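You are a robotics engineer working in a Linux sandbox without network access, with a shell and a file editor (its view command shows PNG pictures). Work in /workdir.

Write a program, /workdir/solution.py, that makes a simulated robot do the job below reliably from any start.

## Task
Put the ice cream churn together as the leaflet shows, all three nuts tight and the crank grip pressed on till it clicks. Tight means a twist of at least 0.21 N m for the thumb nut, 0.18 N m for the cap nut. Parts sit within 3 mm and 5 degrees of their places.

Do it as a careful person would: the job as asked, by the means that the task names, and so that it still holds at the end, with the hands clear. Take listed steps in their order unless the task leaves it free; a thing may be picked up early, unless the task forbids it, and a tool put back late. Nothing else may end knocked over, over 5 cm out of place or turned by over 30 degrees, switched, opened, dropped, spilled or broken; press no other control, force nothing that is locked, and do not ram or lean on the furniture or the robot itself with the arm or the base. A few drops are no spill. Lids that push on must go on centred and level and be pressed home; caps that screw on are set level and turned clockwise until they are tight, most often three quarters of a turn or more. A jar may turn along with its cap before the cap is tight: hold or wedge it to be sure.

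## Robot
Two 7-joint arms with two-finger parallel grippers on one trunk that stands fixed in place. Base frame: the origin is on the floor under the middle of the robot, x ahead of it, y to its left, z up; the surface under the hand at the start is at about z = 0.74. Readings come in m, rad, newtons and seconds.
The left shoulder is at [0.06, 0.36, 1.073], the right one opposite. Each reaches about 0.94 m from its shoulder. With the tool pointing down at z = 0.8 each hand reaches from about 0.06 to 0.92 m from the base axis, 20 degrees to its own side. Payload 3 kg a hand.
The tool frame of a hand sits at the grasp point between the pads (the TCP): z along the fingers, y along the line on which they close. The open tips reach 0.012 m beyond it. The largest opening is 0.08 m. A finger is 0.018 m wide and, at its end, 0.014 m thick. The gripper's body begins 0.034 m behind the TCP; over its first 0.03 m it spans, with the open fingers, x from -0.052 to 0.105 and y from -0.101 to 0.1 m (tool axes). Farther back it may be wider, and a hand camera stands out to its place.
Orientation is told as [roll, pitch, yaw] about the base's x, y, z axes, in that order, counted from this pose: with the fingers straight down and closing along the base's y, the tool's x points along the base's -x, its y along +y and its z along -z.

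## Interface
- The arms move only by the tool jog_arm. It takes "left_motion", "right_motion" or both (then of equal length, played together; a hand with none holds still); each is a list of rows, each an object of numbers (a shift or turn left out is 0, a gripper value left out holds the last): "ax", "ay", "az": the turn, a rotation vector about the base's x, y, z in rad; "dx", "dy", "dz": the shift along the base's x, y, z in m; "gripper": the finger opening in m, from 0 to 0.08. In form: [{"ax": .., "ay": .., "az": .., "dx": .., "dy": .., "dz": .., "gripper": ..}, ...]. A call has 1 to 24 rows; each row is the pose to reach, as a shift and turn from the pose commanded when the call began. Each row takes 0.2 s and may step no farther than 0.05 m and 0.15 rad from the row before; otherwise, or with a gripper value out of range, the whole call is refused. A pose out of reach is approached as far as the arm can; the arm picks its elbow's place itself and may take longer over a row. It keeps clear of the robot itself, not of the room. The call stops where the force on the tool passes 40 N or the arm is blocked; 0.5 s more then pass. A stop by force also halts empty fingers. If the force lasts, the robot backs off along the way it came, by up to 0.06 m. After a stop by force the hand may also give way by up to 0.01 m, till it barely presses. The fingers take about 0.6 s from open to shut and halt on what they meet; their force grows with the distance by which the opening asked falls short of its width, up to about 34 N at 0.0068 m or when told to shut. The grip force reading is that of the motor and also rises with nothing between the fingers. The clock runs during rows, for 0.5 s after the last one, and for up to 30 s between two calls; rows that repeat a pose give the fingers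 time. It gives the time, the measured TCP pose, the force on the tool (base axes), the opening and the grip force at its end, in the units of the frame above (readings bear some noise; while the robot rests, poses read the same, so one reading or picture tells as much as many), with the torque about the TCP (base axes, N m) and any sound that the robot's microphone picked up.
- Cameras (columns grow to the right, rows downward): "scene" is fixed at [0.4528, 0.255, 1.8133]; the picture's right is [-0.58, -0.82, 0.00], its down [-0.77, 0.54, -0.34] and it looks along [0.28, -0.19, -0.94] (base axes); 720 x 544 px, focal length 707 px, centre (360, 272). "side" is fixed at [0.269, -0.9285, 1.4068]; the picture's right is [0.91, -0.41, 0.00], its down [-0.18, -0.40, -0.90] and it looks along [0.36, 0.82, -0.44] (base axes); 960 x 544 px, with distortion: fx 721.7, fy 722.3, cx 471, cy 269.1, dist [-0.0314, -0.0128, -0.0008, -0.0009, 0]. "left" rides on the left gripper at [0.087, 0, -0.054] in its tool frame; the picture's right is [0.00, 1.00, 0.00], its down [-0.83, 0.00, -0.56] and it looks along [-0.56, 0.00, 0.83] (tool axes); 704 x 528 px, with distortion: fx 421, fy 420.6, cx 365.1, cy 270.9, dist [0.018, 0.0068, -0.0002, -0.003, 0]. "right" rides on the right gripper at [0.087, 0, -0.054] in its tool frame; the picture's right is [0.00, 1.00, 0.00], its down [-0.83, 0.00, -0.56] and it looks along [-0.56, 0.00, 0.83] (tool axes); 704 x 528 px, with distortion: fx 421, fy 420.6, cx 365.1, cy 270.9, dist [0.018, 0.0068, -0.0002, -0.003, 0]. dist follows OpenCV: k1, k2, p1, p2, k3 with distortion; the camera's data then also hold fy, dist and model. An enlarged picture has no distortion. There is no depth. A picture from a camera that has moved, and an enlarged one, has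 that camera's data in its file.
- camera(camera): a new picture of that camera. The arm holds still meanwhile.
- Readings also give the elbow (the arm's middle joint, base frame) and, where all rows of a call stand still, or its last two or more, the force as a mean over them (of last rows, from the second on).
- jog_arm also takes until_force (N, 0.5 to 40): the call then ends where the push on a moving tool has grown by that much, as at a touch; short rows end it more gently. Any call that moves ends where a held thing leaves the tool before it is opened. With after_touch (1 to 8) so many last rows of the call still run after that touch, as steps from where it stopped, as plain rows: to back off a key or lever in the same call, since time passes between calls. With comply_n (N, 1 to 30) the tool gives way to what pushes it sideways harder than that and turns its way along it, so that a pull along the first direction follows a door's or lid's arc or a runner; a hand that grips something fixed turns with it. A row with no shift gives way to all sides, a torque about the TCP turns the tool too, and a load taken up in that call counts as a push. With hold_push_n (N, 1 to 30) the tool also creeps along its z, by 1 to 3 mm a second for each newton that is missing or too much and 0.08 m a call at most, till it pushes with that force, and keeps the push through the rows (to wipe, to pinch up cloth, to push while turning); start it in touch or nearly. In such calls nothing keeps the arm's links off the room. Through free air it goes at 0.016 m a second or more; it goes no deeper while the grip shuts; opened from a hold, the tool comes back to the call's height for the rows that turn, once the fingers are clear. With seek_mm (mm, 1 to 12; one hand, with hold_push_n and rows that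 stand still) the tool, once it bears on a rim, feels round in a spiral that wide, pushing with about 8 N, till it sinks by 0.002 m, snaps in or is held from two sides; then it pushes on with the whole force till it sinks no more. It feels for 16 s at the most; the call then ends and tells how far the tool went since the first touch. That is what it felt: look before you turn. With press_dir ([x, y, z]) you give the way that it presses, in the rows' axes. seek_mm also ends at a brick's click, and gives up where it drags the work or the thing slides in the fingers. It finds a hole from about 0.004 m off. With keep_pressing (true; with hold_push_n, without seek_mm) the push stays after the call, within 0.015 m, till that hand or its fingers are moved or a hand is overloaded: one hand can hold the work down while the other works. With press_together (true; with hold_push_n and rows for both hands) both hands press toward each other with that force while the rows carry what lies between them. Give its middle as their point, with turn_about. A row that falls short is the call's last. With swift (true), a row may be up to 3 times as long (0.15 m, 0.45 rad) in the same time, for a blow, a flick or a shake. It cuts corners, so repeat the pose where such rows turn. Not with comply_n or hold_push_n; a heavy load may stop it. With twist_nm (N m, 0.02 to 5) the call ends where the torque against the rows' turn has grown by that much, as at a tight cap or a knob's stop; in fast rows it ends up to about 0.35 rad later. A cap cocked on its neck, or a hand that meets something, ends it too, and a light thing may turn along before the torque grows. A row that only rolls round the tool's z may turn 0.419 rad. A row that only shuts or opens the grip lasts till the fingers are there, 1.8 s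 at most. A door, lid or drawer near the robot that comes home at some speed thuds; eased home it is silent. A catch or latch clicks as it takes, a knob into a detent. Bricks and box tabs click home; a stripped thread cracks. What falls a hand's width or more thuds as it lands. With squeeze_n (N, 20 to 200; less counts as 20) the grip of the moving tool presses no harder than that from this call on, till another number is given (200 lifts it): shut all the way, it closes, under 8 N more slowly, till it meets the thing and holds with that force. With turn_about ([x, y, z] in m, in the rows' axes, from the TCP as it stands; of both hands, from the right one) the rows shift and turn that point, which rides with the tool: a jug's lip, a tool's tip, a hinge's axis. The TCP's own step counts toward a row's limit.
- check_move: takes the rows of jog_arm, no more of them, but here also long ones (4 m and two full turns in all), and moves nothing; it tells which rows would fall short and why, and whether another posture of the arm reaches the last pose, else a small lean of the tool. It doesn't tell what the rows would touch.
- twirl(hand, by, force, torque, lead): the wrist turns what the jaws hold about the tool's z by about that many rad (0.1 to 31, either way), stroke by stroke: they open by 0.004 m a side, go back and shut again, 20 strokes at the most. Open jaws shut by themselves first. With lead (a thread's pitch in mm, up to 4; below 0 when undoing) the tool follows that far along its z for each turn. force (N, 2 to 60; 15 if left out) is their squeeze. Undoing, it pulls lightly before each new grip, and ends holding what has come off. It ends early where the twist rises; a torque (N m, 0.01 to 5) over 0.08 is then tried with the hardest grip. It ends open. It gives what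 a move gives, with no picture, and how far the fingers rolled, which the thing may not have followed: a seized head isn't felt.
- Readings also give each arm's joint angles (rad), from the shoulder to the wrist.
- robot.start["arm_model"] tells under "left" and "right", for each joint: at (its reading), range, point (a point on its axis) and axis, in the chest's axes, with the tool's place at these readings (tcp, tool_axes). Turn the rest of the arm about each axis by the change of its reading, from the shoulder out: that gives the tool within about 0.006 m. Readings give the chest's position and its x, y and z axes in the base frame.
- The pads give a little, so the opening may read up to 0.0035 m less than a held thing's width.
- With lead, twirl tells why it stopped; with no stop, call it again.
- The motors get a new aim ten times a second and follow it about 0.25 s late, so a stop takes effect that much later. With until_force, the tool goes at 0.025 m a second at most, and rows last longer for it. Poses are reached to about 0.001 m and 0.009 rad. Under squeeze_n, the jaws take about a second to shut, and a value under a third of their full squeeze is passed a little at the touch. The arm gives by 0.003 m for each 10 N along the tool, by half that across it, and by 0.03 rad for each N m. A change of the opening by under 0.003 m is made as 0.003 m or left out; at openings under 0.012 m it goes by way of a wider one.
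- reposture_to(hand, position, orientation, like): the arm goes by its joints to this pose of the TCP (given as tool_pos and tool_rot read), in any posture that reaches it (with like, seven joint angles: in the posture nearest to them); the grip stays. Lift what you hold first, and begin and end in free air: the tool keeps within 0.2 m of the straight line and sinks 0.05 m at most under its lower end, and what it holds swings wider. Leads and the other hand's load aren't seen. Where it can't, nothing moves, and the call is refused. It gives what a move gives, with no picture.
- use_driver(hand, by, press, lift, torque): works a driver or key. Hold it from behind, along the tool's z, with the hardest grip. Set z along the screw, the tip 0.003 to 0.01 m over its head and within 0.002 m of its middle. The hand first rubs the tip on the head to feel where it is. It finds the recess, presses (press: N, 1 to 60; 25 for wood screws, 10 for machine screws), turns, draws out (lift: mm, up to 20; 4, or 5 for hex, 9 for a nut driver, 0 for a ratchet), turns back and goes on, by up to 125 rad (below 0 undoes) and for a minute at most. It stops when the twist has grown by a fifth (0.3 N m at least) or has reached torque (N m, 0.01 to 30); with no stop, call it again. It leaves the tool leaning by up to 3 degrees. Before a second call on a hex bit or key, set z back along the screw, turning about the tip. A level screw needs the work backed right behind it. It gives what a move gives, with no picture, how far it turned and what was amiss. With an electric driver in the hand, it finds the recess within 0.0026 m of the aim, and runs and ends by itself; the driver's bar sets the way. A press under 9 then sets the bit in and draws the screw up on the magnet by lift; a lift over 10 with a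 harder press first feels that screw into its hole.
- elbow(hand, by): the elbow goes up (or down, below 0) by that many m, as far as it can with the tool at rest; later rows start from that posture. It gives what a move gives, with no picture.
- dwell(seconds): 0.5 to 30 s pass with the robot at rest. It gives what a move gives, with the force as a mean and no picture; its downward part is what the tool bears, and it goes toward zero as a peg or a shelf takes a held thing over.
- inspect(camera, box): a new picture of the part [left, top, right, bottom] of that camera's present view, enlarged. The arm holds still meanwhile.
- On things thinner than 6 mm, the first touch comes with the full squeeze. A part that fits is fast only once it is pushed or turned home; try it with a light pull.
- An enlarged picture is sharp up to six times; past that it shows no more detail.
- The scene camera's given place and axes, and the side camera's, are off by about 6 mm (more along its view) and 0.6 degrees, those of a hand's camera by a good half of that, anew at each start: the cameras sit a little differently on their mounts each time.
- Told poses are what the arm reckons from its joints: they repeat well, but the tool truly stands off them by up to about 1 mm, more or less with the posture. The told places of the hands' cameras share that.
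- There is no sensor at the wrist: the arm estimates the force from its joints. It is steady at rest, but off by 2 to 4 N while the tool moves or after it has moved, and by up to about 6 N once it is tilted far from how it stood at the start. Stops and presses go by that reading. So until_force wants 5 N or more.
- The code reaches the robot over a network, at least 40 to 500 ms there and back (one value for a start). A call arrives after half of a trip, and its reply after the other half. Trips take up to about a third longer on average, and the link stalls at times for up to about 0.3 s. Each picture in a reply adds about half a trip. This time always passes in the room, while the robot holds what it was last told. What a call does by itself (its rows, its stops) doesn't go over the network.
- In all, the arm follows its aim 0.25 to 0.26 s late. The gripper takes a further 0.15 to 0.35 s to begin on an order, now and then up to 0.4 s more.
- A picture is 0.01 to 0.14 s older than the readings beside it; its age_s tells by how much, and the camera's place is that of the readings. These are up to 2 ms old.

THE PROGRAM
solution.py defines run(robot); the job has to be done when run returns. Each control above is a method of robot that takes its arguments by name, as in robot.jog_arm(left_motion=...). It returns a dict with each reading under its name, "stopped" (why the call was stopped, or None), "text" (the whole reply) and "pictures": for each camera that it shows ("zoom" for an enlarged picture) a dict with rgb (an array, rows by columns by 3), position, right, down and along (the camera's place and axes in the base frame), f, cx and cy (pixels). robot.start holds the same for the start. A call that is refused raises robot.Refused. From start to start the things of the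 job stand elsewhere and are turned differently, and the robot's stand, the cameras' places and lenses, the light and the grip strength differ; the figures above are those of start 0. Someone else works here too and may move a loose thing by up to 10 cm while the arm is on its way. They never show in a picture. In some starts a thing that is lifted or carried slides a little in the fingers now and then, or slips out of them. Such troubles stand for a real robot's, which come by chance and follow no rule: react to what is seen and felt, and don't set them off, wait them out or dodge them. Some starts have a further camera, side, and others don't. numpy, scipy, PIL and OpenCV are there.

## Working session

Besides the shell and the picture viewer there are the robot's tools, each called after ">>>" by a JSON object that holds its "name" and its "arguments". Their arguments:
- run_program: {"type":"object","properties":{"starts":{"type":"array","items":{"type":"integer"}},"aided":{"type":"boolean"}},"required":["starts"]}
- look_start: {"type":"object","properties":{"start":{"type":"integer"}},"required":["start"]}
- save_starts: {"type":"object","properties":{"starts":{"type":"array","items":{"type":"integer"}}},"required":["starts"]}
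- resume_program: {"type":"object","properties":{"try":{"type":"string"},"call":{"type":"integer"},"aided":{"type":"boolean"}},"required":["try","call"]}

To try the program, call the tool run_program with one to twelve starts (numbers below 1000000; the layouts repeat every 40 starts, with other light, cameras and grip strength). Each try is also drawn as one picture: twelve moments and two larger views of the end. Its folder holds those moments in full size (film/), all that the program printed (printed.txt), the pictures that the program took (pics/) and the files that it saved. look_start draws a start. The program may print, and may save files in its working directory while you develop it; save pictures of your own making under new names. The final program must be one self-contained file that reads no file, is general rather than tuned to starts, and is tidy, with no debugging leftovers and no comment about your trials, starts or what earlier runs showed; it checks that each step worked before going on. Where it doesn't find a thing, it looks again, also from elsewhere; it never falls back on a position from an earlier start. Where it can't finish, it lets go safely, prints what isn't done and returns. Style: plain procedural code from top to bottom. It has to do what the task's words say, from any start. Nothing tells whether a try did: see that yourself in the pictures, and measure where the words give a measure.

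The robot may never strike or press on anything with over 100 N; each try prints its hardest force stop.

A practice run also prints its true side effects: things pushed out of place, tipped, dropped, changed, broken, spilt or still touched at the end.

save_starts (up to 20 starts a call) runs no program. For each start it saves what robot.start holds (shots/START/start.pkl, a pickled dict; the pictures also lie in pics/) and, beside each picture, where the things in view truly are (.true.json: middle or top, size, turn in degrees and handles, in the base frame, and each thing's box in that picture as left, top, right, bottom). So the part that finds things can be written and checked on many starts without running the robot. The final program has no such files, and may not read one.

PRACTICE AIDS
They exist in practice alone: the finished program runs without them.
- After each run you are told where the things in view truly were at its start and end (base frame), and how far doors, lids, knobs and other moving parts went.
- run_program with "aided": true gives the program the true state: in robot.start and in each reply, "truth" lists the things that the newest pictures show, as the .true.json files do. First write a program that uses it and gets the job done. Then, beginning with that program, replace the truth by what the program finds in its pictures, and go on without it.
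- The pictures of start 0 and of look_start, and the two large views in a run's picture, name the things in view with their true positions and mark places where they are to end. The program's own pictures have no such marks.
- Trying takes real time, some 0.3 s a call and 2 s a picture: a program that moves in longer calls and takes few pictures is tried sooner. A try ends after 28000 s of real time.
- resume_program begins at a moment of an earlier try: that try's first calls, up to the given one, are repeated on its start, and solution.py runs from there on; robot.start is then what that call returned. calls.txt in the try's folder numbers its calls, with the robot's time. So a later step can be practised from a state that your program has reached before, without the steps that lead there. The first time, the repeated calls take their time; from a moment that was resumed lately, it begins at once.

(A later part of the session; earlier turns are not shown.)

View /workdir/pics/m.png

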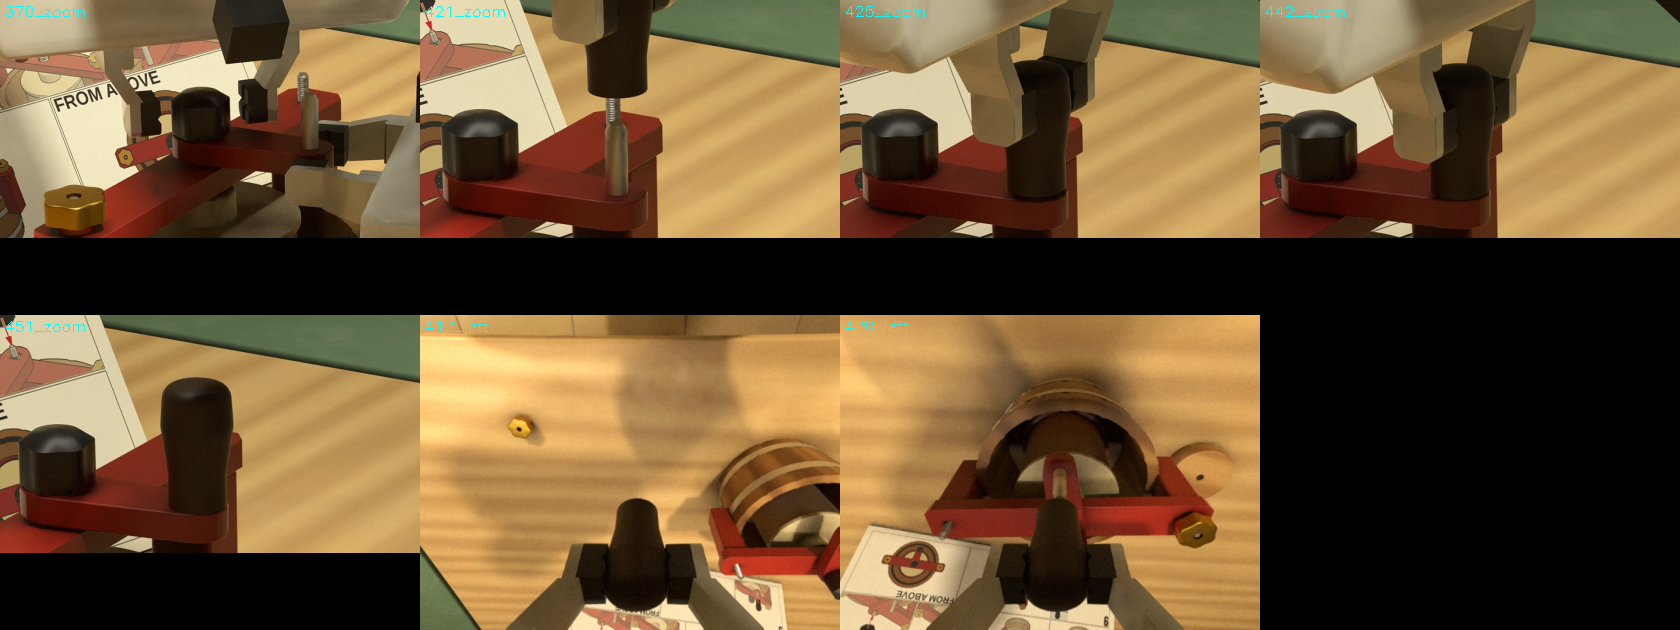

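```bash
cd /workdir; ls; ls dev runs shots; cat dev/base0.py; cat dev/kin.py
```

```text
dev
pics
runs
shots
show.py
solution.py
start0
dev:
base0.py
k2.py
kin.py
mont.py
pr

runs:
002_start0
004_start0
005_start0
006_start0
007_start0
008_start12
009_start12
010_start12
011_start12
012_start12
013_start12
014_start12
015_start12
016_start12

shots:
0
1
10
11
12
13
14
15
16
17
18
19
2
20
21
22
23
3
4
5
6
7
8
9
import numpy as np, pickle, time
from scipy.spatial.transform import Rotation as Rot
DOWN = np.diag([-1.0, 1.0, -1.0])
S = {}
def pose(hand):
    r = S['r']
    return np.array(r[hand+'_tool_pos'], float), Rot.from_euler('xyz', r[hand+'_tool_rot']).as_matrix() @ DOWN
def ori(yaw=0, pitch=0, roll=0):
    return Rot.from_euler('xyz', [roll, pitch, yaw]).as_matrix() @ DOWN
def call(name, **kw):
    r = getattr(S['robot'], name)(**kw)
    if 'left_tool_pos' in r: S['r'] = r
    return r
def move(hand, p, R=None, grip=None, step=0.04, **kw):
    p0, R0 = pose(hand)
    if R is None: R = R0
    d = np.asarray(p, float) - p0
    w = Rot.from_matrix(R @ R0.T).as_rotvec()
    n = max(1, int(np.ceil(max(np.linalg.norm(d)/step, np.linalg.norm(w)/0.14))))
    for a in range(0, n, 24):
        rows = []
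        for i in range(1, min(24, n-a)+1):
            row = dict(zip(('dx','dy','dz','ax','ay','az'), map(float, np.r_[d, w]*i/n)))
            if grip is not None: row['gripper'] = grip
            rows.append(row)
        r = call('jog_arm', **{hand+'_motion': rows}, **kw)
        if r['stopped']: print('stopped', r['stopped']); break
    return r
def truth(name):
    return [t for t in S['robot'].start['truth'] if t['name']==name]
def project(pic, P):
    P = np.atleast_2d(P) - np.array(pic['position'])
    z = P @ np.array(pic['along']); x = P @ np.array(pic['right'])/z; y = P @ np.array(pic['down'])/z
    return np.c_[pic['cx']+pic['f']*x, pic['cy']+pic['f']*y]
def zoom(hand, P, size):
    p, R = pose(hand)
    pic = dict(position=p+R@[0.087,0,-0.054], right=R@[0,1,0], down=R@[-0.8261,0,-0.5635], along=R@[-0.5635,0,0.8261], f=421, cx=365.1, cy=270.9)
    u, v = project(pic, P)[0]
    w = max(58, 421*size/np.linalg.norm(P-pic['position'])/2); h = w*0.75
    u = np.clip(u, w, 704-w); v = np.clip(v, h, 528-h)
    return call('inspect', camera=hand, box=[int(u-w), int(v-h), int(u+w), int(v+h)])
def look(hand, P, dist, yaw=0, pitch=0):
    R = ori(yaw, pitch)
    cam = np.asarray(P) - dist*(R@[-0.5635,0,0.8261])
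    return move(hand, cam - R@[0.087,0,-0.054], R)
def now(name, i=0, cam='side'):
    r = call('camera', camera=cam)
    T = [t for t in r['truth'] if t['name']==name]
    if not T:
        r = call('camera', camera='scene'); T = [t for t in r['truth'] if t['name']==name]
    for t in T: print('   truth', t['name'], t['centre'], 'yaw', t['yaw'], 'tilt', t['tilt'], t['foot_top_z'])
    return T[i] if T else None
def rep(tag, hand, r=None):
    r = r or S['r']
    extra = [l for l in r['text'].split('\n') if not any(l.startswith(k) for k in ('time','left_','right_','chest','left joints','right joints'))]
    print(tag, 't', r['time'], r[hand+'_tool_pos'], r[hand+'_tool_rot'], 'F', r[hand+'_wrist_force'], 'T', r[hand+'_wrist_torque'], 'op', r[hand+'_opening'], r[hand+'_gripper_force'], extra)
def grip(hand, g, n=1, **kw):
    return call('jog_arm', **{hand+'_motion':[dict(gripper=g)]*n}, **kw)
def go(hand, p, R=None, **kw):
    move(hand, p, R, **kw)
    kw.pop('step',None)
    return move(hand, p, R, **kw)
def side(P, size, cam='side'):
    pic = S['robot'].start['pictures'][cam] if 'pics0' not in S else S['pics0'][cam]
    u, v = project(pic, P)[0]
    H, W = pic['rgb'].shape[:2] if 'rgb' in pic else (544, 960)
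    w = pic['f']*size/np.linalg.norm(P-np.array(pic['position']))/2; h = w*H/W
    return call('inspect', camera=cam, box=[int(u-w), int(v-h), int(u+w), int(v+h)])
V = lambda *a: np.array(a, float)
def reach(hand, p, R):
    sh = V(0.06, 0.36 if hand=='left' else -0.36, 1.073)
    d = p - 0.207*R[:,2] - sh
    a = d@R[:,2]
    return np.hypot(a, np.linalg.norm(d - a*R[:,2]) - 0.088)
def where(name, i=0):
    T = now(name, i, 'side')
    return np.array(T['centre']), np.radians(T['yaw'])
def rep(tag, hand, r=None):
    r = r or S['r']
    extra = [l[:260] for l in r['text'].split('\n') if not any(l.startswith(k) for k in ('time','left_','right_','chest','left joints','right joints','stops so','stopped in row'))]
    print(tag, 't', r['time'], r[hand+'_tool_pos'], r[hand+'_tool_rot'], 'F', r[hand+'_wrist_force'], 'T', r[hand+'_wrist_torque'], 'op', r[hand+'_opening'], 'STOP' if r['stopped'] else '', extra or '')
def move(hand, p, R=None, grip=None, step=0.04, **kw):
    p0, R0 = pose(hand)
    if R is None: R = R0
    d = np.asarray(p, float) - p0
    w = Rot.from_matrix(R @ R0.T).as_rotvec()
    n = max(1, int(np.ceil(max(np.linalg.norm(d)/step, np.linalg.norm(w)/0.14))))
    for a in range(0, n, 24):
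        rows = []
        for i in range(1, min(24, n-a)+1):
            row = dict(zip(('dx','dy','dz','ax','ay','az'), map(float, np.r_[d, w]*i/n)))
            if grip is not None: row['gripper'] = grip
            rows.append(row)
        r = call('jog_arm', **{hand+'_motion': rows}, **kw)
        if r['stopped']:
            if 'as much as was asked' not in r['stopped']: print('stopped', r['stopped'])
            break
    return r
def look_truth(name, near=None):
    T=[]
    for cam in ('side','scene','left','right'):
        T = [t for t in call('camera', camera=cam)['truth'] if t['name']==name]
        if near is not None: T=[t for t in T if np.linalg.norm(np.array(t['centre'][:2])-near[:2])<0.11]
        if T: break
    if near is not None: T.sort(key=lambda t: np.linalg.norm(np.array(t['centre'][:2])-near[:2]))
    return np.array(T[0]['centre']), np.radians(T[0]['yaw'])
def pick(hand, name, z, R, off=0, op=0.05, near=None, high=0.97):
    c,y=look_truth(name,near)
    go(hand, V(*c[:2],high)+off-V(0.03,0,0), R, grip=op)
    go(hand, V(*c[:2],z+0.06)+off, R)
    c2,y=look_truth(name,c)
    if np.linalg.norm(c2-c)>0.003:
        print('MOVED', name, c, c2); move(hand, V(*c[:2],high)+off, R); return pick(hand,name,z,R,off,op,c2,high)
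    move(hand, V(*c[:2],z)+off, R, until_force=10, step=0.01); move(hand, V(*c[:2],z)+off, R, until_force=10)
    grip(hand,0); rep('grip '+name,hand)
    move(hand, V(*c[:2],z+0.05)+off, R); move(hand, V(*c[:2],high)+off-V(0.03,0,0), R)
def press(hand, n, rows=8, **kw):
    r=call('jog_arm', **{hand+'_motion':[dict(dz=0.0)]*rows}, hold_push_n=n, **kw); rep('press %g'%n,hand); return r
def split(R):
    z = R[:,2]; ax = np.cross([0,0,-1.0], z); s = np.linalg.norm(ax)
    lean = ax/s*np.arctan2(s, -z[2]) if s>1e-9 else np.zeros(3)
    Y = Rot.from_rotvec(-lean).as_matrix() @ R @ DOWN
    return np.arctan2(Y[1,0], Y[0,0]), lean
def join(yaw, lean): return Rot.from_rotvec(lean).as_matrix() @ Rot.from_rotvec([0,0,yaw]).as_matrix() @ DOWN
def near(a, b): return b + (a-b+np.pi)%(2*np.pi) - np.pi
def heading(hand, p): return np.arctan2(p[1]-(0.36 if hand=='left' else -0.36), p[0]-0.06)
def move(hand, p, R=None, grip=None, step=0.04, **kw):
    p0, R0 = pose(hand); sg = 1 if hand=='left' else -1
    if R is None: R = R0
    p = np.asarray(p, float)
    y0, l0 = split(R0); y1, l1 = split(R)
    y0 = near(y0, heading(hand,p0)+sg*S['r'][hand+'_joint angles'][6]); y1 = near(y1, heading(hand,p)-sg*0.785)
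    n = max(1, int(np.ceil(max(np.linalg.norm(p-p0)/step, (abs(y1-y0)+np.linalg.norm(l1-l0))/0.14))))
    P = [(p0+(p-p0)*i/n, join(y0+(y1-y0)*i/n, l0+(l1-l0)*i/n)) for i in range(n+1)]
    for a in range(0, n, 20):
        rows = []
        for q, Q in P[a+1:a+21]:
            row = dict(zip(('dx','dy','dz','ax','ay','az'), map(float, np.r_[q-P[a][0], Rot.from_matrix(Q@P[a][1].T).as_rotvec()])))
            if grip is not None: row['gripper'] = grip
            rows.append(row)
        r = call('jog_arm', **{hand+'_motion': rows}, **kw)
        if 'out of reach' in r['text']: print([l for l in r['text'].split('\n') if 'out of reach' in l])
        if r['stopped']:
            if 'as much as was asked' not in r['stopped']: print('stopped', r['stopped'])
            break
    return r
def line(hand, p, R, grip=None, step=0.04, **kw):
    p0,R0=pose(hand); w=Rot.from_matrix(R@R0.T).as_rotvec(); n=max(1,int(np.ceil(max(np.linalg.norm(p-p0)/step,np.linalg.norm(w)/0.14))))
    rows=[dict(zip(('dx','dy','dz','ax','ay','az'),map(float,np.r_[p-p0,w]*(i+1)/n))) for i in range(n)]
    if grip is not None:
        for r in rows: r['gripper']=grip
    return call('jog_arm',**{hand+'_motion':rows},**kw)
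import pickle, numpy as np
from scipy.spatial.transform import Rotation as Rot
from scipy.optimize import least_squares
DOWN = np.diag([-1.0, 1.0, -1.0])
st=pickle.load(open('/workdir/shots/12/start.pkl','rb')); AM=st['arm_model']
def fk(hand,q):
    m=AM[hand]; R=np.eye(3); t=np.array([0,0,1.073]); pts=[]
    for p,a,d in zip(np.array(m['point']),np.array(m['axis']),np.array(q)-m['at']):
        pts.append(R@p+t); Q=Rot.from_rotvec(a/np.linalg.norm(a)*d).as_matrix(); t=t+R@(p-Q@p); R=R@Q
    return R@m['tcp']+t, R@np.array(m['tool_axes']).T, np.array(pts)
def ik(hand,p,R,q0):
    lo,hi=np.array(AM[hand]['range']).T
    def f(q):
        a,A,_=fk(hand,q); return np.r_[(a-p)*10,Rot.from_matrix(A@R.T).as_rotvec()*2,0.003*(q-q0)]
    s=least_squares(f,np.clip(q0,lo+1e-3,hi-1e-3),bounds=(lo,hi)); return s.x,np.linalg.norm(s.fun[:6]),np.minimum(s.x-lo,hi-s.x).min()
def ori(yaw=0,pitch=0,roll=0): return Rot.from_euler('xyz',[roll,pitch,yaw]).as_matrix()@DOWN
if __name__=='__main__':
    np.set_printoptions(precision=2,suppress=True,linewidth=200)
    print(fk('right',[1.454,1.717,-1.185,0.937,2.457,-0.579,-0.908])[0].round(4).tolist())
    rng=np.random.default_rng(0); lo,hi=np.array(AM['right']['range']).T
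    for psi in (0,20):
        a=np.radians(psi); p=np.array([0.735-0.06*np.cos(a),0.16-0.06*np.sin(a),0.89]); R=ori(a,-np.pi/2-0.05); sol=[]
        for k in range(120):
            q,e,m=ik('right',p,R,rng.uniform(lo,hi))
            if e<2e-3 and m>0.2 and all(np.abs(q-s[0]).max()>0.6 for s in sol): sol.append((q,m))
        print('psi',psi)
        for q,m in sorted(sol,key=lambda s:s[0][0]):
            P=fk('right',q)[2]
            if P[3][2]>0.9: print('  ',q,round(m,2),'elbow',P[3],'wrist',P[5])
```

View /workdir/start0/pics/000_scene.png

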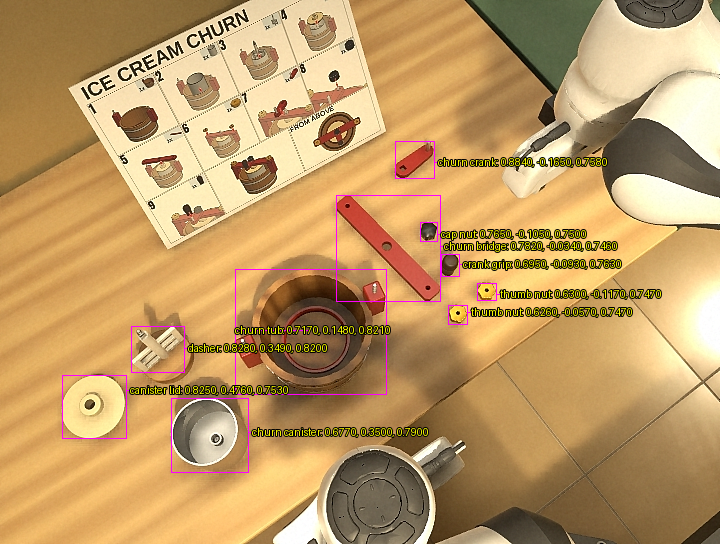

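View /workdir/start0/pics/000_left.png

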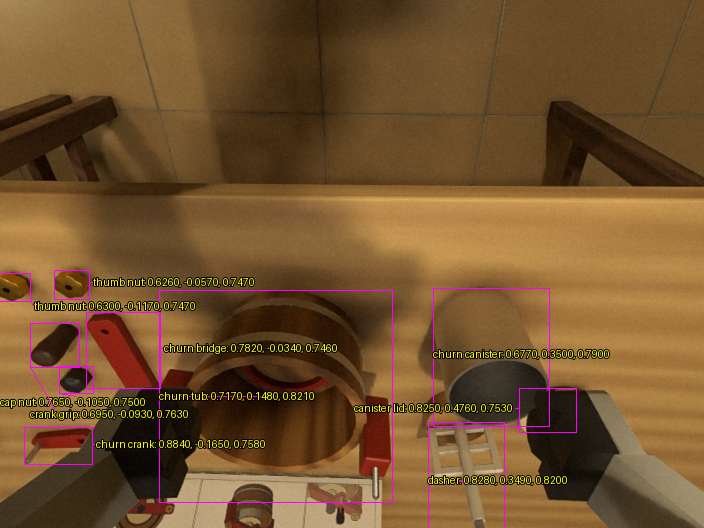

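View /workdir/start0/pics/000_right.png

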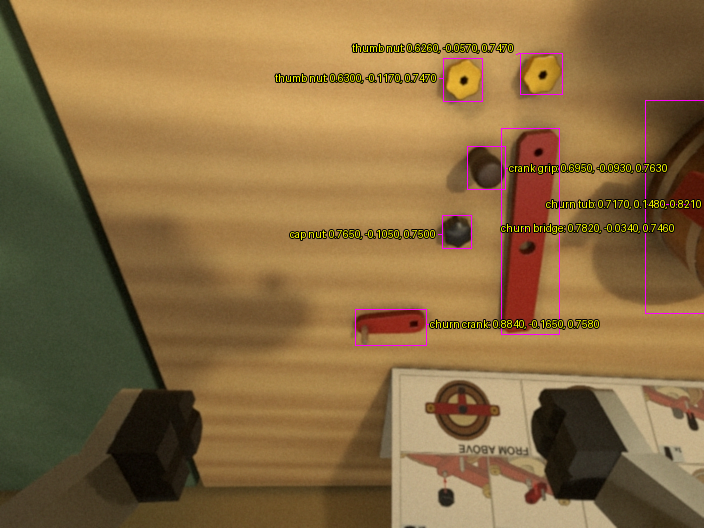

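```bash
cd /workdir; ls shots/3 shots/3/pics; python3 -c "
import json
for t in json.load(open('shots/3/pics/000_scene.true.json')): print(t)
" | cut -c1-400; for r in runs/*; do echo $r $(ls $r/pics | wc -l); done; ls runs/008_start12 runs/008_start12/pics | head -40; cat dev/mont.py dev/pr
```

```text
shots/3:
pics
start.pkl

shots/3/pics:
000_left.json
000_left.png
000_left.true.json
000_right.json
000_right.png
000_right.true.json
000_scene.json
000_scene.png
000_scene.true.json
000_side.json
000_side.png
000_side.true.json
time_s
things
runs/002_start0 32
runs/004_start0 22
runs/005_start0 38
runs/006_start0 70
runs/007_start0 62
runs/008_start12 70
runs/009_start12 46
runs/010_start12 60
runs/011_start12 74
runs/012_start12 12
runs/013_start12 42
runs/014_start12 38
runs/015_start12 64
runs/016_start12 68
runs/008_start12:
calls.txt
film
film.png
pics
printed.txt
solution.py

runs/008_start12/pics:
000_left.json
000_left.png
000_right.json
000_right.png
000_scene.json
000_scene.png
000_side.json
000_side.png
001_side.json
001_side.png
004_side.json
004_side.png
005_side.json
005_side.png
011_side.json
011_side.png
027_side.json
027_side.png
028_side.json
028_side.png
029_side.json
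029_side.png
035_side.json
035_side.png
042_side.json
042_side.png
052_side.json
052_side.png
053_side.json
053_side.png
059_side.json
import sys, cv2, glob, numpy as np, os
# usage: mont.py run(or 'last') cols width ids...
run=sys.argv[1]
run=sorted(glob.glob('/workdir/runs/*'))[-1] if run=='last' else glob.glob('/workdir/runs/'+run+'*')[0]
cols=int(sys.argv[2]); w=int(sys.argv[3]); ims=[]
ids=sys.argv[4:]
fs=[]
if not ids: fs=[f for f in sorted(glob.glob(run+'/pics/*.png')) if '/000_' not in f]
for i in ids:
    if '-' in i and i.replace('-','').isdigit():
        a,b=map(int,i.split('-')); fs+=[f for f in sorted(glob.glob(run+'/pics/*.png')) if a<=int(os.path.basename(f).split('_')[0])<=b]
    elif i.isdigit(): fs+=sorted(glob.glob(run+'/pics/%03d_*.png'%int(i)))
    else: fs+=sorted(glob.glob(run+'/'+i))
for f in fs:
    im=cv2.imread(f); h=int(w*0.75); s=min(w/im.shape[1],h/im.shape[0])
    im=cv2.resize(im,None,fx=s,fy=s,interpolation=cv2.INTER_AREA); c=np.zeros((h,w,3),np.uint8); c[:im.shape[0],:im.shape[1]]=im[:h,:w]
    cv2.putText(c,os.path.basename(f)[:-4],(4,16),0,0.5,(255,255,0),1); ims.append(c)
while len(ims)%cols: ims.append(np.zeros_like(ims[0]))
cv2.imwrite('/workdir/pics/m.png',np.vstack([np.hstack(ims[i:i+cols]) for i in range(0,len(ims),cols)]))
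print(run,len(fs))
#!/bin/bash
if [ -z "$1" ] || [ "$1" = last ]; then d=$(ls -d /workdir/runs/* | tail -1); else d=$(ls -d /workdir/runs/$1* | head -1); fi
echo $d; grep -v '^ *$' $d/printed.txt | cut -c1-${2:-330}
```

```bash
cd /workdir; python3 dev/mont.py 002 4 480; cp pics/m.png pics/m2.png; python3 dev/mont.py 005 4 480; python3 -c "
import json,glob
for s in (3,7):
  d=json.load(open('shots/%d/pics/000_scene.true.json'%s))
  for t in d['things']: print({k:v for k,v in t.items() if k!='box'})
" | cut -c1-300
```

```text
/workdir/runs/002_start0 12
/workdir/runs/005_start0 15
{'name': 'churn tub', 'centre': [0.757, 0.17, 0.821], 'size': [0.216, 0.172, 0.162], 'yaw': -89.0, 'tilt': 0, 'foot_top_z': [0.74, 0.902]}
{'name': 'churn canister', 'centre': [0.615, 0.374, 0.79], 'size': [0.09, 0.09, 0.1], 'yaw': -83.0, 'tilt': 0, 'foot_top_z': [0.74, 0.84]}
{'name': 'dasher', 'centre': [0.745, 0.352, 0.82], 'size': [0.076, 0.014, 0.153], 'yaw': -97.0, 'tilt': 0, 'foot_top_z': [0.744, 0.897]}
{'name': 'canister lid', 'centre': [0.77, 0.502, 0.753], 'size': [0.094, 0.094, 0.025], 'yaw': -125.0, 'tilt': 0, 'foot_top_z': [0.74, 0.765]}
{'name': 'churn bridge', 'centre': [0.753, -0.041, 0.746], 'size': [0.224, 0.032, 0.012], 'yaw': -6.0, 'tilt': 0, 'foot_top_z': [0.74, 0.752]}
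{'name': 'churn crank', 'centre': [0.872, -0.132, 0.758], 'size': [0.08, 0.028, 0.037], 'yaw': -111.0, 'tilt': 0, 'foot_top_z': [0.74, 0.777]}
{'name': 'thumb nut', 'centre': [0.735, 0.023, 0.747], 'size': [0.028, 0.028, 0.015], 'yaw': -90.0, 'tilt': 0, 'foot_top_z': [0.74, 0.755]}
{'name': 'thumb nut', 'centre': [0.628, -0.129, 0.747], 'size': [0.028, 0.028, 0.015], 'yaw': -124.0, 'tilt': 0, 'foot_top_z': [0.74, 0.755]}
{'name': 'cap nut', 'centre': [0.686, -0.127, 0.75], 'size': [0.027, 0.027, 0.021], 'yaw': -81.0, 'tilt': 0, 'foot_top_z': [0.74, 0.761]}
{'name': 'crank grip', 'centre': [0.689, -0.186, 0.763], 'size': [0.026, 0.026, 0.046], 'yaw': -76.0, 'tilt': 0, 'foot_top_z': [0.74, 0.786]}
{'name': 'dasher stand', 'centre': [0.745, 0.352, 0.751], 'size': [0.08, 0.08, 0.023], 'yaw': -97.0, 'tilt': 0, 'foot_top_z': [0.74, 0.763]}
{'name': 'churn tub', 'centre': [0.731, 0.159, 0.821], 'size': [0.216, 0.172, 0.162], 'yaw': -95.0, 'tilt': 0, 'foot_top_z': [0.74, 0.902]}
{'name': 'churn canister', 'centre': [0.623, 0.358, 0.79], 'size': [0.09, 0.09, 0.1], 'yaw': -91.0, 'tilt': 0, 'foot_top_z': [0.74, 0.84]}
{'name': 'dasher', 'centre': [0.738, 0.351, 0.82], 'size': [0.076, 0.014, 0.153], 'yaw': -82.0, 'tilt': 0, 'foot_top_z': [0.744, 0.897]}
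{'name': 'canister lid', 'centre': [0.802, 0.481, 0.753], 'size': [0.094, 0.094, 0.025], 'yaw': -76.0, 'tilt': 0, 'foot_top_z': [0.74, 0.765]}
{'name': 'churn bridge', 'centre': [0.693, -0.028, 0.746], 'size': [0.224, 0.032, 0.012], 'yaw': 5.0, 'tilt': 0, 'foot_top_z': [0.74, 0.752]}
{'name': 'churn crank', 'centre': [0.888, -0.067, 0.758], 'size': [0.08, 0.028, 0.037], 'yaw': -111.0, 'tilt': 0, 'foot_top_z': [0.74, 0.777]}
{'name': 'thumb nut', 'centre': [0.601, -0.085, 0.747], 'size': [0.028, 0.028, 0.015], 'yaw': -96.0, 'tilt': 0, 'foot_top_z': [0.74, 0.755]}
{'name': 'thumb nut', 'centre': [0.66, -0.137, 0.747], 'size': [0.028, 0.028, 0.015], 'yaw': -91.0, 'tilt': 0, 'foot_top_z': [0.74, 0.755]}
{'name': 'cap nut', 'centre': [0.719, -0.104, 0.75], 'size': [0.027, 0.027, 0.021], 'yaw': -101.0, 'tilt': 0, 'foot_top_z': [0.74, 0.761]}
{'name': 'crank grip', 'centre': [0.851, -0.206, 0.763], 'size': [0.026, 0.026, 0.046], 'yaw': -69.0, 'tilt': 0, 'foot_top_z': [0.74, 0.786]}
{'name': 'dasher stand', 'centre': [0.738, 0.351, 0.751], 'size': [0.08, 0.08, 0.023], 'yaw': -82.0, 'tilt': 0, 'foot_top_z': [0.74, 0.763]}
```

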